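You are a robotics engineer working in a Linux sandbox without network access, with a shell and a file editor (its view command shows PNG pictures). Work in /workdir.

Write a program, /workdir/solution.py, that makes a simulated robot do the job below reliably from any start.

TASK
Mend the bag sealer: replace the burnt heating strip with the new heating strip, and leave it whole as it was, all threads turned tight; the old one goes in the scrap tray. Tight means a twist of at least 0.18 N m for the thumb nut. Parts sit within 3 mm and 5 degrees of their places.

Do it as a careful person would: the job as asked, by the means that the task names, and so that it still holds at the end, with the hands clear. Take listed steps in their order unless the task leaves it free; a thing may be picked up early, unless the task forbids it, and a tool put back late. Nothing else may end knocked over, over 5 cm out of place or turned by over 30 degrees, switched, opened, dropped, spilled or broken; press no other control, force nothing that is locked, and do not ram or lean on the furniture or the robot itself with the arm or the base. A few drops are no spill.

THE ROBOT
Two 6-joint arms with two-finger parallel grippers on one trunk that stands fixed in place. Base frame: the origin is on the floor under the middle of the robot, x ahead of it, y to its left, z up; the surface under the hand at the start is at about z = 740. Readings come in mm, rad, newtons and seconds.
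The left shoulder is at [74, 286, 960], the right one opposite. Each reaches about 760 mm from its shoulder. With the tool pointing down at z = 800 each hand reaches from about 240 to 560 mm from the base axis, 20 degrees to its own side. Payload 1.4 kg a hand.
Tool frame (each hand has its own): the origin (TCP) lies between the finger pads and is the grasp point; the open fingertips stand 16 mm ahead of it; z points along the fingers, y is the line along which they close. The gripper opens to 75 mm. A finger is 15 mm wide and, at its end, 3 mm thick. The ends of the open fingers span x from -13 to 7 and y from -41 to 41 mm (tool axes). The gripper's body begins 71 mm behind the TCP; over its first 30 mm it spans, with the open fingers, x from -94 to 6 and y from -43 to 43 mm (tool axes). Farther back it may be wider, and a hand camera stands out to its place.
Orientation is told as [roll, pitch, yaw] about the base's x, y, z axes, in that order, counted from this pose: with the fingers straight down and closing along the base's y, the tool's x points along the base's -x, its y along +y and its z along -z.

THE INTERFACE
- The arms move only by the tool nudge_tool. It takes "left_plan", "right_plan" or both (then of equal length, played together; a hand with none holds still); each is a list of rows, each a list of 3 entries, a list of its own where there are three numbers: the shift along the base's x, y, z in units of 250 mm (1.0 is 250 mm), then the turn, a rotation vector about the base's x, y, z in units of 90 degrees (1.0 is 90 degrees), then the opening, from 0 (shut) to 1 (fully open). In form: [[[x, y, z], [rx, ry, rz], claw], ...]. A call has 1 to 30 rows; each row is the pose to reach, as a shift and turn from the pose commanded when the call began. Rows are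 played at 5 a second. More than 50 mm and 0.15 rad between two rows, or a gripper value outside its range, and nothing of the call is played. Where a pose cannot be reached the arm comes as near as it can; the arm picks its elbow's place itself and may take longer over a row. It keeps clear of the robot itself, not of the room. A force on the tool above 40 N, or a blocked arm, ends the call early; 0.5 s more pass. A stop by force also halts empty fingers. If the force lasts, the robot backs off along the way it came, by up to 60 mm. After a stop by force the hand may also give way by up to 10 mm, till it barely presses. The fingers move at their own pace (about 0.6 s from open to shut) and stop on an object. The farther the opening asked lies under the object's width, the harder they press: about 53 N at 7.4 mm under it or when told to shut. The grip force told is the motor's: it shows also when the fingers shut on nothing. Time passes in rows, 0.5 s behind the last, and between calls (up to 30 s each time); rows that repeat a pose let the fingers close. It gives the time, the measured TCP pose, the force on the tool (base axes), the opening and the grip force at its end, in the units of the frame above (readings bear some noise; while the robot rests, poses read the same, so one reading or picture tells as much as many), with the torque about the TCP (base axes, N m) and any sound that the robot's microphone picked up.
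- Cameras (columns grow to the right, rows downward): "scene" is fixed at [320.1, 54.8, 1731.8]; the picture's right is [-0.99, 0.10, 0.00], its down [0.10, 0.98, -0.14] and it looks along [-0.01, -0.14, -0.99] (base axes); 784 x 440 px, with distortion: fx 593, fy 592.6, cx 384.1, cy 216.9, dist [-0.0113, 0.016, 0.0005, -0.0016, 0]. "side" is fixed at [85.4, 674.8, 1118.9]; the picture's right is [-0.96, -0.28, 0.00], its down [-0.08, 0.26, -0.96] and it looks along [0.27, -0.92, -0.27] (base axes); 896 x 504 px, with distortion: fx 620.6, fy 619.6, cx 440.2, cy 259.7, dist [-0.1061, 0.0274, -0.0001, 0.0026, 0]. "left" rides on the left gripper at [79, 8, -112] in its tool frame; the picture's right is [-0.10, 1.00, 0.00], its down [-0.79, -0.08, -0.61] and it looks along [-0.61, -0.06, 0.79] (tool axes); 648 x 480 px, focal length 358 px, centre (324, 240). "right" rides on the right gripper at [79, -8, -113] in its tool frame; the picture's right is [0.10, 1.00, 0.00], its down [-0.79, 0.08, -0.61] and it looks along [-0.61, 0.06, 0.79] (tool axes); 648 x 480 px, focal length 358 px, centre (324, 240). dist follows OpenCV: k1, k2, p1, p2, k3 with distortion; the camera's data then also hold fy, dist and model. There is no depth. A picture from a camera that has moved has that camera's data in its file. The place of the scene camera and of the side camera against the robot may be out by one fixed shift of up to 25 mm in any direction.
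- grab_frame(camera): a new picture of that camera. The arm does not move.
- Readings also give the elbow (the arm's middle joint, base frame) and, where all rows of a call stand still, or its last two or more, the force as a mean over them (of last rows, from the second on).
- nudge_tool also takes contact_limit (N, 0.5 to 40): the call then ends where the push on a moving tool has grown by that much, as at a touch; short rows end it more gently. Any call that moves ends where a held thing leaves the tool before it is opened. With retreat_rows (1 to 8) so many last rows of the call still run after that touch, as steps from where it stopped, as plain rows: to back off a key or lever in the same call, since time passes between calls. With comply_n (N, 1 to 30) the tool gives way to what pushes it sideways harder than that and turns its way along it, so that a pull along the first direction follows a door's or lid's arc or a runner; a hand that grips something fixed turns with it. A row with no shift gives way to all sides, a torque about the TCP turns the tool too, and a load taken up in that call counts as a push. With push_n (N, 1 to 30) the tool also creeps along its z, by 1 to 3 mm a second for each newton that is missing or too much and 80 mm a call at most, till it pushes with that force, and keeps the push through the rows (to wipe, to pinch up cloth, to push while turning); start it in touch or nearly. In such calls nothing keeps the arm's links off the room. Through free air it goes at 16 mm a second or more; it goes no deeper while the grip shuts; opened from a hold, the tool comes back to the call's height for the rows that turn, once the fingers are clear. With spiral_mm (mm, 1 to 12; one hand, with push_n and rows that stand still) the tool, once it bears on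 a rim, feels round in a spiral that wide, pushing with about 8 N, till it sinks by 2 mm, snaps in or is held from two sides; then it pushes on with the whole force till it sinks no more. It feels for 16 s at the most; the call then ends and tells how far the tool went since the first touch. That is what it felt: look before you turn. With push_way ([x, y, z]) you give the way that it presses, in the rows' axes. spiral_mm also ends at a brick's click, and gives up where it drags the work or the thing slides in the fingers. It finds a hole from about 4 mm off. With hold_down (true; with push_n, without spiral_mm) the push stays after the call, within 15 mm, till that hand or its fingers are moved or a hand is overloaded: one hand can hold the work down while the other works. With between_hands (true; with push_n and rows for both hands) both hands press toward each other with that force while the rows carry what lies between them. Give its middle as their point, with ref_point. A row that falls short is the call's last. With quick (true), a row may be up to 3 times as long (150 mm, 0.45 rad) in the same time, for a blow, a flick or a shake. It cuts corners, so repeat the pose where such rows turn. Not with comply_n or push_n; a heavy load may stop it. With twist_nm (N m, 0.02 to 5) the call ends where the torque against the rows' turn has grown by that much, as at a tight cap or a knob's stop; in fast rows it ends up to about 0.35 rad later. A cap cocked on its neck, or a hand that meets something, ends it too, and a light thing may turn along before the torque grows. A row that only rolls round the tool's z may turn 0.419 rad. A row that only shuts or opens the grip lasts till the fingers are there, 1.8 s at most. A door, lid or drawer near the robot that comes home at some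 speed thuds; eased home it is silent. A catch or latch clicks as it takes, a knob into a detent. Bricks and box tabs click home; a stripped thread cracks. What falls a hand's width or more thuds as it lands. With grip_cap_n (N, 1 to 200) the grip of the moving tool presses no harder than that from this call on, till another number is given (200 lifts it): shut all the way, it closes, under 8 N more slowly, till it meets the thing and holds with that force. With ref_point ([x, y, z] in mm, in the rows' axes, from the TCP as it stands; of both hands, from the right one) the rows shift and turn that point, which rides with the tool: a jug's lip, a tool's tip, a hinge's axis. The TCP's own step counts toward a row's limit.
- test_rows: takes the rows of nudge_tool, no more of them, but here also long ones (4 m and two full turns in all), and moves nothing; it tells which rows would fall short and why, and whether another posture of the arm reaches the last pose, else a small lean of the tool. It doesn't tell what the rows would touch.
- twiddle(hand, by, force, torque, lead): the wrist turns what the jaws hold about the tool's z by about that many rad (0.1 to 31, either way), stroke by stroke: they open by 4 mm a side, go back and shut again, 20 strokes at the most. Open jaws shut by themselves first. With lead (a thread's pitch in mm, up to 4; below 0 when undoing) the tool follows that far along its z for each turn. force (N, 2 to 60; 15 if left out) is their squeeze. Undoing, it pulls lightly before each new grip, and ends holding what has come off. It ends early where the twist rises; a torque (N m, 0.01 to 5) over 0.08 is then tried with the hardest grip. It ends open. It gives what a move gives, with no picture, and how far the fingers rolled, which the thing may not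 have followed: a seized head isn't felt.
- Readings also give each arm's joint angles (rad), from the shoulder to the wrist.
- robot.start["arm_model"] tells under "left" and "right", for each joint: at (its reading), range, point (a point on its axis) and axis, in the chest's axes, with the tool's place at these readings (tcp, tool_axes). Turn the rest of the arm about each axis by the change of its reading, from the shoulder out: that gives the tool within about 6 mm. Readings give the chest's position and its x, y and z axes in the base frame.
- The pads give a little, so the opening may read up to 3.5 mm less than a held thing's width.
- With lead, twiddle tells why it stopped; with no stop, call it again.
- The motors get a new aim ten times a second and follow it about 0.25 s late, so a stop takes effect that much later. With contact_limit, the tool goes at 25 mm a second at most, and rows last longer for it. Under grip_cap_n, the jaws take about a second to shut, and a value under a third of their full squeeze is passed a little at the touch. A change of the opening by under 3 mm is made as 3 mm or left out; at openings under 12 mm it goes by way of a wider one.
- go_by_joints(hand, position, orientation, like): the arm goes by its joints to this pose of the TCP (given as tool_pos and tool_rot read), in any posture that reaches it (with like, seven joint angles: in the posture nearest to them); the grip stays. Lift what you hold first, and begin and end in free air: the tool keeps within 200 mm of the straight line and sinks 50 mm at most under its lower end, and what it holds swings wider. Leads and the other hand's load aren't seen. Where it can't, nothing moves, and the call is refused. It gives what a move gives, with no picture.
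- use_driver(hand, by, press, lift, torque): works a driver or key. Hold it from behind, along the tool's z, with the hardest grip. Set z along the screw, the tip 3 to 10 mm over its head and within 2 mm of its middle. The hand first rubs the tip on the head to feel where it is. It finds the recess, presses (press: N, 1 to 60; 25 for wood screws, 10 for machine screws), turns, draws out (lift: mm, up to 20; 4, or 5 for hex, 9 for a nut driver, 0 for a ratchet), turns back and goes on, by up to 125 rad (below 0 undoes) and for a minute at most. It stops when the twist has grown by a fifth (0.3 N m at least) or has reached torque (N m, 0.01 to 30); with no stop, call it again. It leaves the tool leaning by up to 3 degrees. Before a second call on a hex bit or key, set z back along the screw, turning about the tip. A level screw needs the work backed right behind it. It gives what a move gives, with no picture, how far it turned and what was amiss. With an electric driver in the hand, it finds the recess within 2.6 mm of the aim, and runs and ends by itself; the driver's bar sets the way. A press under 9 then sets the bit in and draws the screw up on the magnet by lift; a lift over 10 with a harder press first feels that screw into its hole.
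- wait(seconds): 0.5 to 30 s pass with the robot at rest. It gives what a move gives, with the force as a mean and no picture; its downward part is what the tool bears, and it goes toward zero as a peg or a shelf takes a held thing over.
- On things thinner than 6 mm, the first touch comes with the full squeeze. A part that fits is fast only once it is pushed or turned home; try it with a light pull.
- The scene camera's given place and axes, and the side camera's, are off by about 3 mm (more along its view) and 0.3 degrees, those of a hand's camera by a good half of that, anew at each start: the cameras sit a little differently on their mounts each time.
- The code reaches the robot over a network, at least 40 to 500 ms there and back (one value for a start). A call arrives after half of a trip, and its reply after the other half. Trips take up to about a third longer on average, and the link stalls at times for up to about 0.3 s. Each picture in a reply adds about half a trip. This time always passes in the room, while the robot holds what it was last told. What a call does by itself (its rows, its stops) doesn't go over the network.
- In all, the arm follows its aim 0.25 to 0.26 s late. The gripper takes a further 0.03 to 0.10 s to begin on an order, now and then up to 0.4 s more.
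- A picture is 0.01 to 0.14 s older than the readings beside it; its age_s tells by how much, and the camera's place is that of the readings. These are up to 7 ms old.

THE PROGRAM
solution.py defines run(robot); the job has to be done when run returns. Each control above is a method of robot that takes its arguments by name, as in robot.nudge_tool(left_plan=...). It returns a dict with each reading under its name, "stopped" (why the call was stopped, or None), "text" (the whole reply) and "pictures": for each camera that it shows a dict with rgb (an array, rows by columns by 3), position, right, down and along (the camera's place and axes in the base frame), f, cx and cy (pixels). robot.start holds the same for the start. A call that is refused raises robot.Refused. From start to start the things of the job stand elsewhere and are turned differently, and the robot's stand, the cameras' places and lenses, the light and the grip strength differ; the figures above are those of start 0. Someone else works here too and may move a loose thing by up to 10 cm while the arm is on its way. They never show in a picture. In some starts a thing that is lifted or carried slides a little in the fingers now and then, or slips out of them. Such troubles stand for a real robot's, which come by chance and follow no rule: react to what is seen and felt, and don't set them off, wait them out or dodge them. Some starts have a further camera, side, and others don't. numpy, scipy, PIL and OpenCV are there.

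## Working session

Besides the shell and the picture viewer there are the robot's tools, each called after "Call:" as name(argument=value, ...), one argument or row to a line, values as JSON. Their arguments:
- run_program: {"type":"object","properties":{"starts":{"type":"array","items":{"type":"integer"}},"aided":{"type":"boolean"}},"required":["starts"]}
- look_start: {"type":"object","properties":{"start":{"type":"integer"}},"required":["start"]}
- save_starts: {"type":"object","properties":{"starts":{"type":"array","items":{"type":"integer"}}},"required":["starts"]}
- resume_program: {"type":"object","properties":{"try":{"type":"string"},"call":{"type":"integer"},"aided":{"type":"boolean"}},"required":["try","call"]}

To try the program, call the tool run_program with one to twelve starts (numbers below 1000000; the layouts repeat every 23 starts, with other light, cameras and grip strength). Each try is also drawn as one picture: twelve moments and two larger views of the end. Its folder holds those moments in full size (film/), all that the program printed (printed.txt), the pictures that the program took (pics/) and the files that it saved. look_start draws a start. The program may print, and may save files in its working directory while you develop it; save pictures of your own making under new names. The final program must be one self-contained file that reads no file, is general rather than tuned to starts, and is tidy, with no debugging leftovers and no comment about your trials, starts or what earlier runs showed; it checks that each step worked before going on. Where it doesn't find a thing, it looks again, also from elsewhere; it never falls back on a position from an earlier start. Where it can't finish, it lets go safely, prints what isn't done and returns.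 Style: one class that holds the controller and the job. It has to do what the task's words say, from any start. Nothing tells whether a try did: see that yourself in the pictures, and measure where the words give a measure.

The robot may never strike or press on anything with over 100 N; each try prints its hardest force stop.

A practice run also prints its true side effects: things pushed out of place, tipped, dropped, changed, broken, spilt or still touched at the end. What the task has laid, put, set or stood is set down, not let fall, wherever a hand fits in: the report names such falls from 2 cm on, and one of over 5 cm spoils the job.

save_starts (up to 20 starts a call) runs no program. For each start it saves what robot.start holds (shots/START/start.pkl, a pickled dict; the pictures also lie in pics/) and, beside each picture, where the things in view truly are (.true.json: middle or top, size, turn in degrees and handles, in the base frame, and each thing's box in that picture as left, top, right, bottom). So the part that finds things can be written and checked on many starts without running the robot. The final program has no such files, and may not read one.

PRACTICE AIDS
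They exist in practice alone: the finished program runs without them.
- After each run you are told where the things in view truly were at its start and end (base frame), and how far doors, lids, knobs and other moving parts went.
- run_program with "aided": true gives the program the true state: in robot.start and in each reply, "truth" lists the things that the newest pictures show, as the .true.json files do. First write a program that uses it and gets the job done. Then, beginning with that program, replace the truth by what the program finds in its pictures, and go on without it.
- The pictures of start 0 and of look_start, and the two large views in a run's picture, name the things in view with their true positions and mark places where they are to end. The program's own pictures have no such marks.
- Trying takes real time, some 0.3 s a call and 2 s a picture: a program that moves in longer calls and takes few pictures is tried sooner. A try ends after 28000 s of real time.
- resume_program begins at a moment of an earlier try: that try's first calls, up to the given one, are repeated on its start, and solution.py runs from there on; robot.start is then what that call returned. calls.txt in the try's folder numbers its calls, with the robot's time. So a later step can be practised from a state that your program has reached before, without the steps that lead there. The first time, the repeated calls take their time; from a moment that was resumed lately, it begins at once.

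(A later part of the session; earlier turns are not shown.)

```bash
cd /workdir && cat src/b_arm.py src/d_run.py src/z_dev.py
```

```text
# ---------------------------------------------------------------- the arms

SIDE = {"left": 1, "right": -1}
TIP = np.array([2.0, 0.0, 16.0])          # the middle between the fingertips, in the tool frame
DOWN = np.diag([-1.0, 1.0, -1.0])
BODY = [(np.eye(4), (-200, -600, 600), (160, 600, 839))] + [
    (frame((60, 300 * side, 0)), (-50, -60, 0), (70, 60, 1020)) for side in (1, -1)]


def hand_pose(tip, yaw, lean=0.0, tilt=0.0):
    """The tool with its fingertips at a point; they lean away from the camera and tilt sideways (degrees)."""
    axes = turn([0, 0, yaw]) @ turn([tilt * DEG, 0, 0]) @ turn([0, -lean * DEG, 0]) @ DOWN
    return frame(tip, axes) @ frame(-TIP)


def raised(pose, height):
    return frame(height * UP) @ pose


def step_to(start, goal):
    """The shift and the turn, along and about the base's axes, from one pose to another."""
    return np.r_[goal[:3, 3] - start[:3, 3], turn_of(goal[:3, :3] @ start[:3, :3].T)]


def stepped(pose, step):
    return frame(pose[:3, 3] + step[:3], turn(step[3:]) @ pose[:3, :3])


def between(start, goal, pace=35.0):
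    """Poses on the straight way from one pose to another."""
    step = step_to(start, goal)
    count = max(1, int(np.ceil(max(np.linalg.norm(step[:3]) / pace, np.linalg.norm(step[3:]) / 0.13))))
    return [stepped(start, step * i / count) for i in range(1, count + 1)]


def linkage(hand, pose):
    """The arm at a tool pose: a point on each joint's axis, the axes, and about how many mm it keeps off its limits."""
    x, z = pose[:3, 0], pose[:3, 2]
    base, wrist = np.array([60.0, 300 * SIDE[hand], 960]), at(pose, (-43.8, 0, -166.4))
    out, across, _ = turn([0, 0, np.arctan2(*(wrist - base)[1::-1])]).T
    pitch = np.arctan2(z @ out, z[2]) % (2 * np.pi)
    shoulder, crook = base + 20 * out, wrist - 74 * (np.sin(pitch) * out + np.cos(pitch) * UP)
    stretch = np.linalg.norm(crook - shoulder)
    knee = np.arccos(np.clip((stretch ** 2 - 264 ** 2 - 252.2 ** 2) / (2 * 264 * 252.2), -1, 1))
    upper = (np.arctan2((crook - shoulder) @ out, crook[2] - 960)
             - np.arctan2(252.2 * np.sin(knee), 264 + 252.2 * np.cos(knee)))
    elbow = shoulder + 264 * (np.sin(upper) * out + np.cos(upper) * UP)
    sway = np.cos(pitch) * out - np.sin(pitch) * UP
    roll = np.arctan2(-sway @ pose[:3, 1], sway @ x)
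    ease = min(503 - stretch, 200 * (2.7 - knee), 200 * (1.46 - abs(pitch - upper - knee - 0.24)), 200 * (1.97 - abs(roll)))
    return np.array([base, shoulder, elbow, crook, wrist, wrist]), np.array([UP, across, across, across, sway, z]), ease


def bend(hand, pose, offsets):
    """What takes a pose as the motors read it to the true one, when the joints are off by these angles."""
    points, axes, _ = linkage(hand, pose)
    whole = np.eye(4)
    for point, axis, angle in zip(points, axes, offsets):
        swing = turn(axis * angle)
        whole = whole @ frame(point - swing @ point, swing)
    return whole


def arm_balls(hand, pose, opening):
    """Balls (x, y, z, radius) that fill the hand and the arm."""
    finger = np.array([(2, -2, 10, 5), (0, 4, -12, 9), (-25, 2, -14, 7), (0, 12, -32, 11), (-48, 5, -32, 9),
                       (0, 21, -52, 13), (-45, 14, -55, 13), (-84, 6, -55, 12)], float) + (0, opening / 2, 0, 0)
    half = np.vstack([finger, (0, 31, -80, 18), (-84, 31, -80, 18)])
    balls = np.vstack([half, half * (1, -1, 1, 1), (79, 0, -112, 34), (35, 0, -112, 15), (-44, 0, -110, 40)])
    balls[:, :3] = at(pose, balls[:, :3])
    (_, _, elbow, crook, wrist, _), axes, _ = linkage(hand, pose)
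    links = [wrist, wrist - 45 * axes[4], crook - 25 * axes[4]] + [crook + (elbow - crook) * k for k in (0, 0.25, 0.5, 0.75)]
    return np.vstack([balls, np.column_stack([links, np.full(len(links), 42.0)])])


def gap(balls, blocks):
    """The least distance between balls and blocks (pose, low corner, high corner); one for each set of balls."""
    least = np.inf
    for pose, low, high in blocks:
        local = at(inv(pose), balls[..., :3])
        out = np.maximum(low - local, local - high)
        apart = np.linalg.norm(np.maximum(out, 0), axis=-1) + np.minimum(out.max(-1), 0) - balls[..., 3]
        least = np.minimum(least, apart.min(-1))
    return least

    # ------------------------------------------------------------ the whole job

    def scrap(self):
        """Lay the burnt strip in the scrap tray."""
        self.put(self.fetch("old", self.ways_to_goal("old")).pose, "scrap")

    def is_scrapped(self):
        return "old" in self.lying and np.all(abs(at(inv(self.lying["scrap"]) @ self.lying["old"], PARTS["old"].hull)[:, :2]) < (162, 57))

    def steps_left(self):
        """What is still to do, in order, as (description, action)."""
        steps = [] if self.surveyed else [("find the things", self.survey)]
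        if self.stray:
            steps.append((f"pick up the {PARTS[self.stray].title}", lambda: self.park(self.stray, self.ways_to_goal(self.stray))))
        if "old" in self.fitted:
            if "new" in self.lying and not self.way_to_take("new", self.ways_to_goal("new")):
                steps.append(("lay the new strip ready", lambda: self.park("new", self.ways_to_goal("new"))))
            steps += [(f"take the {name} nut off", partial(self.unscrew, name)) for name in NUTS if name in self.fitted]
            if "cover" in self.fitted:
                steps.append(("take the cover off", lambda: self.park("cover", self.ways_to_goal("cover"))))
        if not self.is_scrapped():
            steps.append(("lay the burnt strip in the scrap tray", self.scrap))
        steps += [(f"fit the {PARTS[name].title}", partial(self.install, name))
                  for name in ("new", "cover") if name not in self.fitted or "old" in self.fitted]
        return steps + [(f"screw the {name} nut on", partial(self.screw_on, name)) for name in NUTS if name not in self.tight]

    def clear_hands(self):
        """Raise the hands out of the work; one that holds no loose part opens first."""
        for hand in SIDE:
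            if at(self.tool(hand), TIP)[2] > TABLE + RAIL + 60:
                continue
            if self.held and self.held.hand == hand:
                self.rise(hand, HOVER, 4.0)
            else:
                self.set_fingers(hand, max(self.opening[hand], self.state[f"{hand}_grip_width"] + 10))
                self.rise(hand, HOVER, 10.0)

    def set_aside(self):
        """Put the held part down on a free spot."""
        held = self.held
        take = SimpleNamespace(hand=held.hand, grip=inv(held.pose), pose=self.tool(held.hand) @ held.pose)
        self.put(self.way_to_park(held.name, [take])[1])

    def regroup(self):
        """After a setback, free the hands and find the things anew."""
        self.clear_hands()
        if self.held:
            self.look_over()
            self.set_aside()
        if self.surveyed:
            self.find_things()
            if self.tries > 1:
                self.overviews += self.other_views(True)

    def run(self):
        """Work through the steps; after a setback regroup, and go on from the state that is found."""
        trouble = None
        for _ in range(50):
            try:
                if trouble:
                    self.regroup()
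                if self.steps_left():
                    self.steps_left()[0][1]()
                trouble, self.tries = None, 0
                if not self.steps_left():
                    self.find_things()
                    if not self.steps_left():
                        print("The sealer is mended.")
                        return
            except Setback as setback:
                trouble, self.tries = setback, self.tries + 1
                print(f"Setback: {setback}.")
                if self.tries > 7:
                    break
        self.give_up()

    def give_up(self):
        for action in (self.clear_hands, lambda: self.held and self.set_aside(), self.go_home):
            with suppress(Setback):
                action()
        print("Not done: " + "; ".join(description for description, _ in self.steps_left()) + ".")


def run(robot):
    Mender(robot).run()


# ================= DEV ONLY =================
import pickle as _pk, time as _tm, functools as _ft, os as _os, traceback as _tb
_log = open('log.txt', 'w'); _n = [0]; _M = [None]
np.set_printoptions(suppress=True, linewidth=200)
def L(*a):
    m = _M[0]
    print('%6.1f #%d' % (m.state['time'] if m else 0, _n[0]), *[np.round(x, 2) if isinstance(x, (np.ndarray, float, np.floating)) else x for x in a], file=_log, flush=True)
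def pp(T): return '%s %s' % (T[:3, 3].round(1), (Rotation.from_matrix(T[:3, :3]).as_euler('xyz') / DEG).round(1))
def tw(T): return (twist(T) / (1, 1, 1, DEG, DEG, DEG)).round(2)
class _Rb:
    def __init__(s, r): s._r = r; s.start = r.start; s.Refused = r.Refused; s.truth = s.truth0 = None
    def __getattr__(s, k):
        f = getattr(s._r, k)
        def g(**kw):
            _n[0] += 1; o = f(**kw)
            if o.get('truth'): s.truth = o['truth']
            if o.get('truth') and kw.get('camera') == 'scene': s.truth0 = o['truth']
            if 'time' in o and k != 'grab_frame':
                h = 'left' if 'left_plan' in kw or kw.get('hand') == 'left' else 'right'
                ex = [l[:200] for l in o['text'].split('\n') if not l.startswith(('left_', 'right_', 'chest', 'time', 'left joints', 'right joints'))]
                rows = kw.get(h + '_plan', [[[0] * 3, [0] * 3, 0]])
                print('%6.1f #%d   %s %s n%d d%s r%s %s -> %s F%s M%s w%.1f %.0fN %s' % (o['time'], _n[0], k[:5], h[0], len(rows), (np.array(rows[-1][0]) * 250).round(1), (np.array(rows[-1][1]) * 90).round(1),
                      {a: b for a, b in kw.items() if 'plan' not in a} or '', o[h + '_tool_pos'], o[h + '_force'], o[h + '_moment'], o[h + '_grip_width'], o[h + '_finger_force'], ex or ''), file=_log, flush=True)
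            return o
        return g
_locate = locate; _k = [0]
def locate(view, model, guess, spread, about=(0, 0, 0), span=0, swing=0):
    f = _locate(view, model, guess, spread, about, span, swing); _k[0] += 1
    L('  locate', _k[0], model.__qualname__.split('.')[0], 'span', span, 'share', f.share, 'chg', f.change / (1, 1, 1, DEG, DEG, DEG), 'sd', np.sqrt(np.diag(f.doubt)) / (1, 1, 1, DEG, DEG, DEG))
    im = np.clip(view.rgb[..., ::-1] * 1.1, 0, 255).astype('u1'); im[view.blind > 0, 2] = np.maximum(im[view.blind > 0, 2], 70)
    for p, g, s in zip(f.pixels, f.good, f.shown):
        if s: cv2.circle(im, (int(p[0] * 16), int(p[1] * 16)), 8, (0, 255, 0) if g else (0, 0, 255), -1, cv2.LINE_AA, 4)
    cv2.imwrite('fit%03d.jpg' % _k[0], im)
    return f
def _wrap(name):
    f = getattr(Mender, name)
    @_ft.wraps(f)
    def g(self, *a, **kw):
        if not name.startswith('see'): L('>', name, *[x for x in a if isinstance(x, str)])
        t = _tm.process_time()
        try: r = f(self, *a, **kw)
        except Setback as e:
            if not hasattr(e, 'seen'): L('!! SETBACK', name, e); e.seen = 1
            raise
        if name == 'see_sealer' and 0: L('   belief', self.belief[:12] / DEG, self.belief[12:] / (1, 1, DEG), 'resid', tw(inv(self.sealer()) @ r))
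        if name == 'see_held': L('   held', pp(self.held.pose))
        if name == 'plan_turning': L('   plan', r.hand, 'lean', np.arccos(-r.grip[2, 2]) / DEG, r.low / DEG, r.high / DEG)
        if name == 'way_to_park': L('   spot', r[0].hand, pp(r[1]), 'cpu', _tm.process_time() - t)
        if name == 'find_things': L('   shift', self.shift, 'mount', self.mount['left'], self.mount['right'], {k: pp(v) for k, v in self.lying.items()})
        if name == 'find_things' and self.stray: L('   STRAY', self.stray, pp(self.lying[self.stray]), 'truth', [(t.get('name'), t.get('centre'), t.get('yaw'), t.get('tilt')) for t in (self.robot.truth0 or []) if any(w in t.get('name', '') for w in ('strip', 'nut'))])
        if name in _CK:
            self._t = self.state['time']; _pk.dump({k: v for k, v in vars(self).items() if k not in ('robot', 'state')}, open('ck%d.pkl' % _n[0], 'wb')); L('CHECKPOINT', name, _n[0])
        return r
    setattr(Mender, name, g)
_CK = ('survey', 'unscrew', 'put', 'install', 'screw_on', 'lift', 'start_nut', 'regroup')
for _x in _CK + ('see_sealer', 'see_held', 'plan_turning', 'way_to_park', 'approach', 'park', 'fetch', 'regroup', 'takes_twist', 'onto_stud', 'check_seat', 'find_things', 'set_aside'):
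    if hasattr(Mender, _x): _wrap(_x)
_DROP = dict(p=0.0, left=None, seen=None, n=0, most=3, rng=None, rows=(3, 36), only=None)
_play = Mender.play
def _play2(self, hand, poses, openings=None, touching=False, **options):
    D = _DROP
    if D['p'] and self.held and self.held.hand == hand and not touching:
        if D['rng'] is None: D['rng'] = np.random.default_rng(int(abs(np.sum(self.robot.start['left_tool_pos']) * 10 + np.sum(self.robot.start['right_force']) * 1000)) + D.get('seed', 0))
        if D['seen'] is not self.held:
            D['seen'] = self.held
            ok = D['n'] < D['most'] and not D.get('just') and D['rng'].random() < D['p'] and (not D['only'] or self.held.name in D['only'])
            D['left'] = int(D['rng'].integers(*D['rows'])) if ok else None; D['just'] = False
        if D['left'] is not None:
            if D['left'] < len(poses) - 1:
                k = D['left']; D['left'] = None; D['n'] += 1; D['just'] = True
                w = self.state[hand + '_grip_width']; poses = poses[:k + 2]
                L('DROP', self.held.name, 'row', k, pp(poses[k] @ self.held.pose))
                _play(self, hand, poses, [0] * k + [w + 7] * (len(poses) - k), touching, **options)
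                self.go(hand, raised(self.aim(hand), 0), touching=True)
                self.stray, self.held = self.held.name, None; self.lying.pop(self.stray, None)
                raise Setback('DROPPED the ' + self.stray)
            D['left'] = max(0, D['left'] - len(poses))
    return _play(self, hand, poses, openings, touching, **options)
Mender.play = _play2
_RESUME = None; _TODO = None
def run(robot):
    r = _Rb(robot)
    if _RESUME:
        import glob
        def dist(f):
            d = _pk.load(open(f, 'rb'))
            return sum(np.linalg.norm(d['sent'][h][:3, 3] - robot.start[h + '_tool_pos']) for h in SIDE) + (abs(d['_t'] - robot.start['time']) * 10 if '_t' in d else 0)
        f = min([f for pat in _RESUME for f in glob.glob('/workdir/runs/' + pat + '.pkl')], key=dist); print('resume', f[14:], round(dist(f), 1))
        m = Mender.__new__(Mender); m.__dict__.update(_pk.load(open(f, 'rb'))); m.robot, m.state = r, robot.start; _n[0] = int(f.split('ck')[-1][:-4])
    else: m = Mender(r)
    _M[0] = m
    try: (_TODO or Mender.run)(m)
    except Exception as e:
        _tb.print_exc(file=_log); _log.flush(); print('EXC', repr(e)[:300])
    print('cpu %.0f' % _tm.process_time())
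```

```bash
cd /workdir && sed -n 1,460p src/c_job.py
```

```text
# ---------------------------------------------------------------- the job

def part(title, kind, model, half, depth, seat, catch, grips):
    """What is known of a part.

    half: half its length and width; depth: its height; seat: its place on the sealer;
    catch: how high over its seat it is when a stud begins to enter it.
    """
    is_nut = kind == "nut"
    xs = np.linspace(half[1] - half[0], half[0] - half[1], 1 if is_nut else 12)
    return SimpleNamespace(
        title=title, model=model, pattern=PATTERNS[kind], round=is_nut, half=half, depth=depth, seat=frame(seat),
        catch=catch, grips=grips, opening=37 if is_nut else min(2 * half[1] + 11, 32),
        hole=np.array([0 if is_nut else -STUD_X, 0, -depth / 2]), balls=np.array([(x, 0, -depth / 2, half[1]) for x in xs]),
        hull=box((-half[0], half[0]), (-half[1], half[1]), (-depth, 0)))


def bar_grips(depth):
    """Ways to hold a bar near its hole at -x, the best first. Only level ones can set it on the studs."""
    ways = [(lean, 0) for lean in (0, 10, -10, 20, 30)] + [(0, side * tilt) for tilt in (10, 15, 20, 24, 28) for side in (1, -1)]
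    return [hand_pose((40 - STUD_X, 0, 2 - depth + 0.12 * abs(tilt)), 0, lean, tilt) for lean, tilt in ways]


def hinged(hole, tilt, yaw):
    """The turn of a part about its hole that lifts its far end and swings it sideways."""
    return frame(hole, turn([0, 0, yaw]) @ turn([0, -tilt, 0])) @ frame(-hole)


def sloped(point, yaw, slope):
    """The pose of a part whose x rises at that angle."""
    return flat(point, yaw) @ frame(axes=turn([0, -slope, 0]))


def is_tilted(tool):
    return abs(tool[2, 1]) > 7 * DEG


def lead(angle):
    return PITCH * angle / (2 * np.pi)


NUT_GRIPS = [hand_pose((-1, 0, 5 * np.sin(lean * DEG) - 10.5), 0, lean) for lean in (15, 10, 20, 25, 5, 30, 0, 35)]
PARTS = dict(
    old=part("burnt strip", "old", old_strip_model, (118, 7), 9, (0, 0, 9), 21, bar_grips(9)),
    new=part("new strip", "new", new_strip_model, (118, 7), 9, (0, 0, 9), 21, bar_grips(9)),
    cover=part("strip cover", "cover", cover_model, (123, 12), 11, (0, 0, 12), 12.5, bar_grips(11)),
    rear=part("rear nut", "nut", nut_model, (13, 13), 14, (-STUD_X, 0, 26), 9.5, NUT_GRIPS),
    front=part("front nut", "nut", nut_model, (13, 13), 14, (STUD_X, 0, 26), 9.5, NUT_GRIPS))
NUTS = ("front", "rear")
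HOME = {"left": hand_pose((230, 400, 975), 0.4), "right": hand_pose((235, -340, 975), 0)}
HOVER, OVER_STUDS = 28.0, 42.0
SINK = 12.0                  # how far a hole is sent down over the top of its stud
TIGHT = 0.33                 # N m; well over the twist asked, since friction blurs the reading
TRAYS = ("spares", "scrap")
TRAY_WALLS = [((-160, y - 2, -4), (160, y + 2, 12)) for y in (-53, 53)] + [((x - 2, -55, -4), (x + 2, 55, 12)) for x in (-158, 158)]


class Setback(Exception):
    """A step went wrong and can be tried again."""


class Mender:
    """The controller and the job."""

    def __init__(self, robot):
        self.robot, self.state = robot, robot.start
        self.opening = dict(left=75.0, right=75.0)
        self.sent = {hand: self.reading(hand) for hand in SIDE}    # the reading that the last command stands for
        self.camera = {hand: inv(self.reading(hand)) @ make_view(robot.start["pictures"][hand]).pose for hand in SIDE}
        self.mount = {hand: np.zeros(3) for hand in SIDE}    # how far each hand's camera sits from its given place
        self.shift = np.zeros(3)                             # the same for the scene camera
        # Each arm's joint offsets, then the sealer's x, y and yaw, with their covariance.
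        self.belief = np.zeros(15)
        self.doubt = np.diag(np.r_[np.tile([1.2, 1.5, 1.8, 2.5, 1.5, 3.0], 2) * DEG, 25, 25, DEG] ** 2)
        self.lying = {}                                      # poses of the trays and of the loose parts
        self.fitted = {"old": 0.0, "cover": 0.0, "rear": 0.0, "front": 0.0}    # each one's height over its seat
        self.tight = set()                                   # the nuts that have been put back and tightened
        self.held = None
        self.stray = None                                    # a part that has slipped and lies where it fell
        self.reserved = {}                                   # spots kept free for bars that are still on the sealer
        self.overviews = []
        self.surveyed = False
        self.tries = 0                                       # how often the present step has gone wrong

    # ------------------------------------------------------------ where the hands and the things are

    def reading(self, hand):
        return frame(self.state[f"{hand}_tool_pos"], Rotation.from_euler("xyz", self.state[f"{hand}_tool_rot"]).as_matrix() @ DOWN)

    def bent(self, hand, reading, belief=None):
        first = 0 if hand == "left" else 6
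        return bend(hand, reading, (self.belief if belief is None else belief)[first:first + 6])

    def tool(self, hand):
        reading = self.reading(hand)
        return self.bent(hand, reading) @ reading

    def aim(self, hand):
        return self.bent(hand, self.sent[hand]) @ self.sent[hand]

    def as_read(self, hand, pose):
        return inv(self.bent(hand, inv(self.bent(hand, pose)) @ pose)) @ pose

    def sealer(self, belief=None):
        x, y, yaw = (self.belief if belief is None else belief)[12:]
        return flat((x, y, TABLE + RAIL), yaw)

    def place_of(self, name):
        return raised(self.sealer() @ PARTS[name].seat, self.fitted[name]) if name in self.fitted else self.lying[name]

    def sealer_blocks(self):
        sealer = self.sealer()
        return [(sealer, (-188, -43, -RAIL), (132, 43, -2)), (sealer, (-110, 0, -65), (60, 54, -25)),
                (sealer, (-194, -32, 0), (-152, 32, 50)),
                (sealer @ frame((-172, 0, 37), turn([0, 40 * DEG, 0])), (-340, -26, -24), (0, 26, 26))]

    def blocks(self, but=(), studs=False):
        """What stands in the way, the table first, apart from the parts named."""
        parts = [name for name in [*self.fitted, *self.lying] if name in PARTS and name not in but]
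        return ([(np.eye(4), (0, -900, 0), (1000, 900, TABLE - 2))] + self.sealer_blocks()
                + [(self.place_of(name), PARTS[name].hull[0], PARTS[name].hull[-1]) for name in parts]
                + [(self.lying[tray], low, high) for tray in TRAYS if tray in self.lying for low, high in TRAY_WALLS]
                + [(self.sealer(), (x - 3, -3, 0), (x + 3, 3, STUD_TOP)) for x in (-STUD_X, STUD_X) if studs])

    def room(self, hand, pose, opening, blocks):
        """How far the arm keeps from the things at a pose; below 0 also where it can't get."""
        ease = linkage(hand, pose)[2]
        if ease < -25:
            return ease
        reading = self.as_read(hand, pose)
        ease = min(linkage(hand, reading)[2], gap(arm_balls(hand, reading, opening)[:-5], BODY))
        return ease if ease < 0 else gap(arm_balls(hand, pose, opening), blocks)

    # ------------------------------------------------------------ moving

    def play(self, hand, poses, openings=None, touching=False, **options):
        """Take a hand through poses, five a second. Returns why the robot stopped, if it did.

        What the hand falls short in free air is made up for from the next move on: wholly after a
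        long move, where it is sag, and in part after a short one, where it is mostly friction.
        """
        openings = np.broadcast_to(self.opening[hand] if openings is None else openings, len(poses))
        self.opening[hand] = float(openings[-1])
        for first in range(0, len(poses), 22):
            sent, aims = self.sent[hand], [self.as_read(hand, pose) for pose in poses[first:first + 22]]
            steps = [step_to(sent, aim) for aim in aims]
            rows = [[(step[:3] / 250).tolist(), (step[3:] / (90 * DEG)).tolist(), float(opening) / 75]
                    for step, opening in zip(steps, openings[first:])]
            try:
                self.state = self.robot.nudge_tool(**{f"{hand}_plan": rows}, **options)
            except self.robot.Refused as refusal:
                raise Setback(f"the {hand} arm refused a move: {refusal}") from refusal
            share = np.r_[np.full(3, min(1, 0.4 + np.linalg.norm(steps[-1][:3]) / 120)), 1, 1, 1]
            share = 1 if self.state["stopped"] else 0 if touching else share
            self.sent[hand] = stepped(aims[-1], share * step_to(aims[-1], self.reading(hand)))
            if self.state["stopped"]:
                break
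        self.check_grip()
        return self.state["stopped"]

    def check_grip(self):
        if self.held and self.state[f"{self.held.hand}_grip_width"] < 2 * PARTS[self.held.name].half[1] - 6.5:
            self.stray, self.held = self.held.name, None
            self.lying.pop(self.stray, None)
            raise Setback(f"the {PARTS[self.stray].title} slipped out of the fingers")

    def go(self, hand, pose, opening=None, step=35.0, **options):
        return self.play(hand, between(self.aim(hand), pose, step) + [pose], opening, **options)

    def off(self, hand, pose):
        """From the fingertips to where they would be at a pose."""
        return at(pose, TIP) - at(self.tool(hand), TIP)

    def settle(self, hand, pose, within, opening=None, step=12.0):
        for _ in range(4):
            self.go(hand, pose, opening, step)
            if np.linalg.norm(self.off(hand, pose)[:2]) < within:
                break

    def set_fingers(self, hand, opening):
        self.play(hand, [self.aim(hand)] * 3, opening, True)

    def rise(self, hand, height, step):
        """Raise a hand from where it is; close to the robot's body, also away from that."""
        tool = self.tool(hand)
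        self.go(hand, frame((0.5 * height * (tool[0, 3] < 205), 0, height)) @ tool, step=step)

    def aloft(self, hand, pose):
        """The pose lifted over the sealer, and drawn in as far as the arm needs for that."""
        pose = raised(pose, max(0, TABLE + RAIL + 70 - at(pose, TIP)[2]))
        inward = np.array([60, 300 * SIDE[hand], pose[2, 3]]) - pose[:3, 3]
        ways = [frame(inward * k / np.linalg.norm(inward)) @ pose for k in range(0, 120, 10)]
        return next((way for way in ways if linkage(hand, self.as_read(hand, way))[2] > 0), pose)

    def route(self, hand, start, goal, opening, held):
        """The shortest way through free air that has room, else the roomiest one, as poses; or None."""
        blocks = self.blocks([held.name] if held else [], True)

        def room(pose):
            least = self.room(hand, pose, opening, blocks)
            if held:
                balls = PARTS[held.name].balls.copy()
                balls[:, :3] = at(pose @ held.pose, balls[:, :3])
                least = min(least, gap(balls, blocks + BODY) + 4)
            return least

        def wanted(pose):
            """The hand strays by a centimetre on its way, but hardly when it goes straight up or down."""
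            return min(22, *(there + 0.6 * np.linalg.norm(step_to(end, pose) * (1, 1, 0, 60, 60, 60)) for end, there in ends))

        hubs = [hand_pose((x, y * SIDE[hand], 930), yaw) for x, y in ((310, 150), (300, 300), (330, 0))
                for yaw in (-0.5 * SIDE[hand], yaw_of(goal) + np.pi, yaw_of(start) + np.pi)]
        up, over, ends = self.aloft(hand, start), self.aloft(hand, goal), [(end, room(end) - 2) for end in (start, goal)]
        best = (-np.inf, None)
        for stops in [[goal], [up, goal], [over, goal], [up, over, goal]] + [[up, hub, over, goal] for hub in hubs]:
            legs = list(zip([start] + stops, stops))
            rooms = np.array([(room(pose), wanted(pose)) for leg in legs for pose in between(*leg, 15)])
            spare = (rooms[:, 0] - rooms[:, 1]).min()
            if rooms[:, 0].min() > min(0, ends[0][1]) and spare > best[0] + 1:
                best = spare, [pose for leg in legs for pose in between(*leg) + [leg[1]]]
            if best[0] >= 0:
                break
        return best[1]

    def travel(self, hand, goal, opening=None):
        other = "left" if hand == "right" else "right"
        if goal is not HOME[hand] and np.linalg.norm(self.off(other, HOME[other])) > 30:
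            self.travel(other, HOME[other])
        if opening and opening < self.opening[hand] - 10:
            self.set_fingers(hand, opening)
        held = self.held if self.held and self.held.hand == hand else None
        width = 2 * PARTS[held.name].half[1] if held else max(self.opening[hand], opening or 0)
        poses = self.route(hand, self.aim(hand), goal, width, held)
        if not poses:
            raise Setback(f"no free way for the {hand} hand")
        if self.play(hand, poses, opening) or np.linalg.norm(self.off(hand, goal)) > 20:
            raise Setback(f"the {hand} arm was stopped on its way")

    def lower(self, hand, pose):
        """Go down to a pose, pressing with a few newtons at most. Returns how far above it the hand came to rest."""
        extra = 0
        for _ in range(3):
            self.go(hand, raised(pose, -extra), step=4.0, touching=True, contact_limit=15)
            above = -self.off(hand, pose)[2]
            if above < 1.8 or extra >= 8:
                break
            extra = min(8, extra + above)
        return above

    # ------------------------------------------------------------ seeing

    def look(self, hand):
        view = make_view(self.robot.grab_frame(camera=hand)["pictures"][hand])
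        view.hand, view.reading = hand, view.pose @ inv(self.camera[hand])
        self.aim_view(view)
        view.blind |= shade(view, [at(view.tool, hull) for hull in finger_hulls(self.state[f"{hand}_grip_width"])], 3)
        return view

    def aim_view(self, view):
        view.tool = self.bent(view.hand, view.reading) @ view.reading
        view.pose = view.tool @ frame(self.mount[view.hand]) @ self.camera[view.hand]

    def find_mount(self, hand):
        """Measure how the hand's camera sits, by where it sees the open fingertips."""
        view = make_view(self.robot.grab_frame(camera=hand)["pictures"][hand])
        view.pose = self.camera[hand]
        found = locate(view, finger_model(self.state[f"{hand}_grip_width"]), np.eye(4), (2, 2, 2, 0.01, 0.01, 0.01), span=4)
        if found.share > 0.3:
            self.mount[hand] = -found.pose[:3, 3]

    def sealer_edges(self):
        bar = next((name for name in ("cover", "new", "old") if name in self.fitted), None)
        return sealer_model(bar, {end: 26 + self.fitted[name] if name in self.fitted else None
                                  for end, name in ((-1, "rear"), (1, "front"))}, "old" in self.fitted)

    def see_sealer(self, view, span=8):
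        """Find the sealer in a hand's view and learn the arm's offsets from it. Returns its pose as that view has it."""
        guess, hand = self.sealer(), view.hand
        about = np.array([np.clip(at(inv(guess), view.tool[:3, 3])[0], -STUD_X, STUD_X), 0, 0])
        few_edges = "cover" in self.fitted and "old" not in self.fitted
        spread = (15, 15, 0.5, 0.2, 0.2, 4) if few_edges else (15, 15, 6, 3, 3, 4)
        found = locate(view, self.sealer_edges(), guess, spread, about, span, span // 5)
        if found.share < 0.6:
            if span < 30:
                return self.see_sealer(view, 32)
            raise Setback("the sealer isn't where it was")
        as_read = inv(self.bent(hand, view.reading)) @ found.pose

        def miss(belief):
            seen = self.bent(hand, view.reading, belief) @ as_read
            return twist(frame(-about) @ inv(self.sealer(belief)) @ seen @ frame(about))

        now = miss(self.belief)
        slopes = np.column_stack([(miss(self.belief + 1e-5 * e) - now) / 1e-5 for e in np.eye(15)])
        noise = found.doubt + np.diag(np.r_[0.6, 0.6, 0.8, np.full(3, 0.25 * DEG)] ** 2)
        self.doubt += np.diag(np.r_[np.full(12, 0.03 * DEG), 0.2, 0.2, 0.05 * DEG] ** 2)
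        if now @ np.linalg.solve(slopes @ self.doubt @ slopes.T + noise, now) > 30:
            self.doubt[12:, 12:] += np.diag([20, 20, 5 * DEG]) ** 2
        gain = self.doubt @ slopes.T @ np.linalg.inv(slopes @ self.doubt @ slopes.T + noise)
        self.belief -= gain @ now
        self.doubt -= gain @ slopes @ self.doubt
        self.aim_view(view)
        return self.bent(hand, view.reading) @ as_read

    def see_part(self, view, name, guess):
        """Find a part that lies near the guess, by the end that is under the hand; a fallen one may lie aslant."""
        thing = PARTS[name]
        about, spin = ((0, 0, 0), 0.01) if thing.round else ((-90, 0, 0), 5)
        slack = (8, 10, 5) if name == self.stray else (2.5, 0.6, 0.6)
        for span in (8, 30):
            found = locate(view, thing.model, guess, (15, 15, *slack, spin), about, span, 0 if thing.round else span // 4)
            if found.share > 0.6:
                return found.pose
        raise Setback(f"the {thing.title} isn't where it was")

    def see_held(self, view):
        """Measure how the part sits in the fingers, and hide it from what else is sought in the view.

        It is taken to sit about as it was grasped, unless a pose further from that fits clearly better.
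        Tells whether it was found.
        """
        held, thing = self.held, PARTS[self.held.name]
        guess, about = view.tool @ held.grasped, at(inv(held.grasped), TIP)
        priors = ([(1.5, 0.6, 1, 1, 1.5, 0.01), (6, 0.8, 5, 2, 15, 0.01)] if thing.round else
                  [(3, 0.5, 1.5, 1.5, 1.2, 0.3), (15, 0.6, 4, 2, 10, 0.6)])
        found, slid = (locate(view, thing.model, guess, spread, about, 2 * spread[0]) for spread in priors)
        if slid.share > max(found.share + 0.1, 0.55):
            found, held.grasped = slid, inv(view.tool) @ slid.pose
        if found.share > 0.45:
            held.pose = inv(view.tool) @ found.pose
        view.blind |= shade(view, [at(view.tool @ held.pose, drum(0, 13, (-14, 0)) if thing.round else thing.hull)])
        return found.share > 0.45

    def look_at(self, end, height=45, swing=0, inward=0):
        """A view of the sealer's front or rear end, by the hand on that side."""
        hand, nut = "left" if end == "front" else "right", at(self.sealer(), PARTS[end].seat[:3, 3])
        yaw = np.arctan2(nut[1] - 300 * SIDE[hand], nut[0] - 60)
        for back in range(inward, 200, 10):
            way = hand_pose(nut + height * UP - back * turn([0, 0, yaw])[:, 0], yaw - swing * DEG * SIDE[hand], 15)
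            if self.room(hand, way, 75, self.blocks()) > 15:
                self.travel(hand, way, 75)
                return self.look(hand)
        raise Setback(f"the sealer's {end} end is out of reach")

    def go_home(self):
        for hand in SIDE:
            if np.linalg.norm(self.off(hand, HOME[hand])) > 30:
                self.travel(hand, HOME[hand])

    def look_down(self):
        """The scene camera's view, with the arms and what they hold marked as hidden."""
        view = make_view(self.robot.grab_frame(camera="scene")["pictures"]["scene"])
        view.pose[:3, 3] += self.shift
        for hand in SIDE:
            view.blind |= shade(view, [ball[:3] + box(*[(-ball[3], ball[3])] * 3) for ball in arm_balls(hand, self.tool(hand), 75)])
        if self.held:
            view.blind |= shade(view, [at(self.tool(self.held.hand) @ self.held.pose, PARTS[self.held.name].hull)])
        return view

    def other_views(self, moving):
        """Further views of the table: the scene camera's again and, if they may move, the hands' from above it."""
        yield self.look_down()
        for hand in SIDE if moving else ():
            for x, y in ((270, 420), (290, 250), (290, 80), (430, 250), (430, 80), (400, -80)):
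                station = hand_pose((x, y * SIDE[hand], 930), np.arctan2((y - 300) * SIDE[hand], x - 60), 20)
                if self.room(hand, station, 75, self.blocks()) > 25:
                    self.travel(hand, station, 75)
                    yield self.look(hand)

    def spot_sealer(self, view):
        """The sealer's pose in a view of the table, or None."""
        for place in search(view, PATTERNS["sealer"], TABLE + RAIL, (450, -100), (200, 280), np.arange(0, 360, 4) * DEG):
            found = locate(view, self.sealer_edges(), place, (10, 10, 12, 0.3, 0.3, 3), span=10, swing=3)
            if found.share > 0.4:
                return found.pose
        return None

    def spot_tray(self, view, name):
        """A tray's pose in a view of the table, or None."""
        places = search(view, PATTERNS[name], TABLE + 12, (370, 0), (230, 420), np.arange(0, 180, 2) * DEG)
        return raised(places[0], -8) if places else None

    def tray_moved(self, name):
        """Whether a tray's colour shows beside the place where it was."""
        tray = self.lying[name]
        places, maps, seen = top_view(self.look_down(), TABLE + 10, tray[:2, 3], 300, 5)
        beyond = (abs(at(inv(tray), places)[..., :2]) - (160, 55)).max(-1)
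        return (maps[PATTERNS[name].zones[0][0]] * seen)[(beyond > 12) & (beyond < 110)].sum() * 5 ** 2 > 1000

    def floor_at(self, point):
        """The height of what a loose part lies on there."""
        trays = [self.lying[name] for name in TRAYS if name in self.lying]
        return TABLE + 4 * any(np.all(abs(at(inv(tray), point)[:2]) < (160, 55)) for tray in trays)

    def rest(self, name, pose):
        """How a loose part comes to lie at about that pose, on whatever is under it."""
        thing = PARTS[name]
        xs = np.linspace(-1, 1, 61) * (1 if thing.round else thing.half[0])
        points = at(pose, np.outer(xs, (1, 0, 0)))
        tops = np.full(len(xs), self.floor_at(pose[:3, 3]))
        for block, low, high in self.blocks([name]):
            local = at(inv(block), points)[:, :2]
            under = np.all((local > low[:2]) & (local < high[:2]), axis=1) & (block[2, 2] > 0.99)
            tops[under] = np.maximum(tops[under], block[2, 3] + high[2])
        slope = 0 if thing.round else min(np.linspace(-0.6, 0.6, 121), key=lambda slope: (tops - slope * xs).max())
        return sloped((*pose[:2, 3], (tops - slope * xs).max()), yaw_of(pose), np.arctan(slope)) @ frame(thing.depth * UP)

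    def spot_part(self, view, name, last):
        """A loose part's pose in a view of the table, or None; of several like it, the one where it was last.

        One that has fallen may also lean on the sealer or lie on it.
        """
        thing, tries = PARTS[name], []
        others = [at(self.place_of(other), PARTS[other].hull) for other in PARTS
                  if other in self.lying or other in self.fitted and PARTS[other].round]
        body = [at(pose, box(*zip(low, high))) for pose, low, high in self.sealer_blocks()]
        for height in (2, RAIL / 2, RAIL + 5)[:3 if name == self.stray else 1]:
            open_view = SimpleNamespace(**{**vars(view), "blind": view.blind | shade(view, others + body[0 if height == 2 else 2:], 0)})
            for place in search(open_view, thing.pattern, TABLE + height + thing.depth, (380, -30), (230, 430),
                                [0] if thing.round else np.arange(0, 180, 2) * DEG):
                guess = self.rest(name, place)
                if abs(guess[2, 3] - place[2, 3]) < 25:
                    found = locate(open_view, thing.model, guess, (5, 5, 0.5, 0.1, 0.1, 2), span=6, swing=0 if thing.round else 2)
                    tries.append(found)
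        best = max(tries, default=None, key=lambda found: found.share + (
            0.3 if last is not None and np.linalg.norm(found.pose[:3, 3] - last[:3, 3]) < 20 else 0))
        return best.pose if best and best.share > (0.6 if thing.round else 0.35) else None

    def seek(self, title, spot, moving=True):
        """A thing's pose, from the first view in which that function spots it."""
        for view in chain(self.overviews, self.other_views(moving)):
            pose = spot(view)
            if pose is not None:
                return pose
        raise Setback(f"the {title} isn't to be seen")

    def look_over(self):
        """With both hands out of the way, take each camera's view of the table. Returns the sealer's pose there."""
        self.go_home()
        self.overviews = [self.look_down()] + [self.look(hand) for hand in SIDE]
        return self.seek("sealer", self.spot_sealer, False)

    def find_things(self):
        """Find the trays and the parts on the table anew, and the sealer if it has moved."""
        seen = self.look_over()
        change = np.r_[seen[:2, 3], wrap(yaw_of(seen) - self.belief[14])] - np.r_[self.belief[12:14], 0]
        if np.hypot(*change[:2]) > 8 or abs(change[2]) > 2.5 * DEG:
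            self.belief[12:] += change
            self.doubt[12:, 12:] += np.diag([5, 5, DEG]) ** 2
        for name in TRAYS:
            self.lying[name] = self.seek(f"{name} tray", lambda view: self.spot_tray(view, name))
        for name in sorted(PARTS.keys() - self.fitted.keys(), key=lambda name: (name == self.stray, name)):
            last = self.lying.pop(name, None)
            self.lying[name] = self.seek(PARTS[name].title, lambda view: self.spot_part(view, name, last))
        if self.stray in NUTS and np.linalg.norm((inv(self.sealer() @ PARTS[self.stray].seat) @ self.lying[self.stray])[:3, 3]) < 9:
            del self.lying[self.stray]
            self.fitted[self.stray], self.stray = THREAD, None
```

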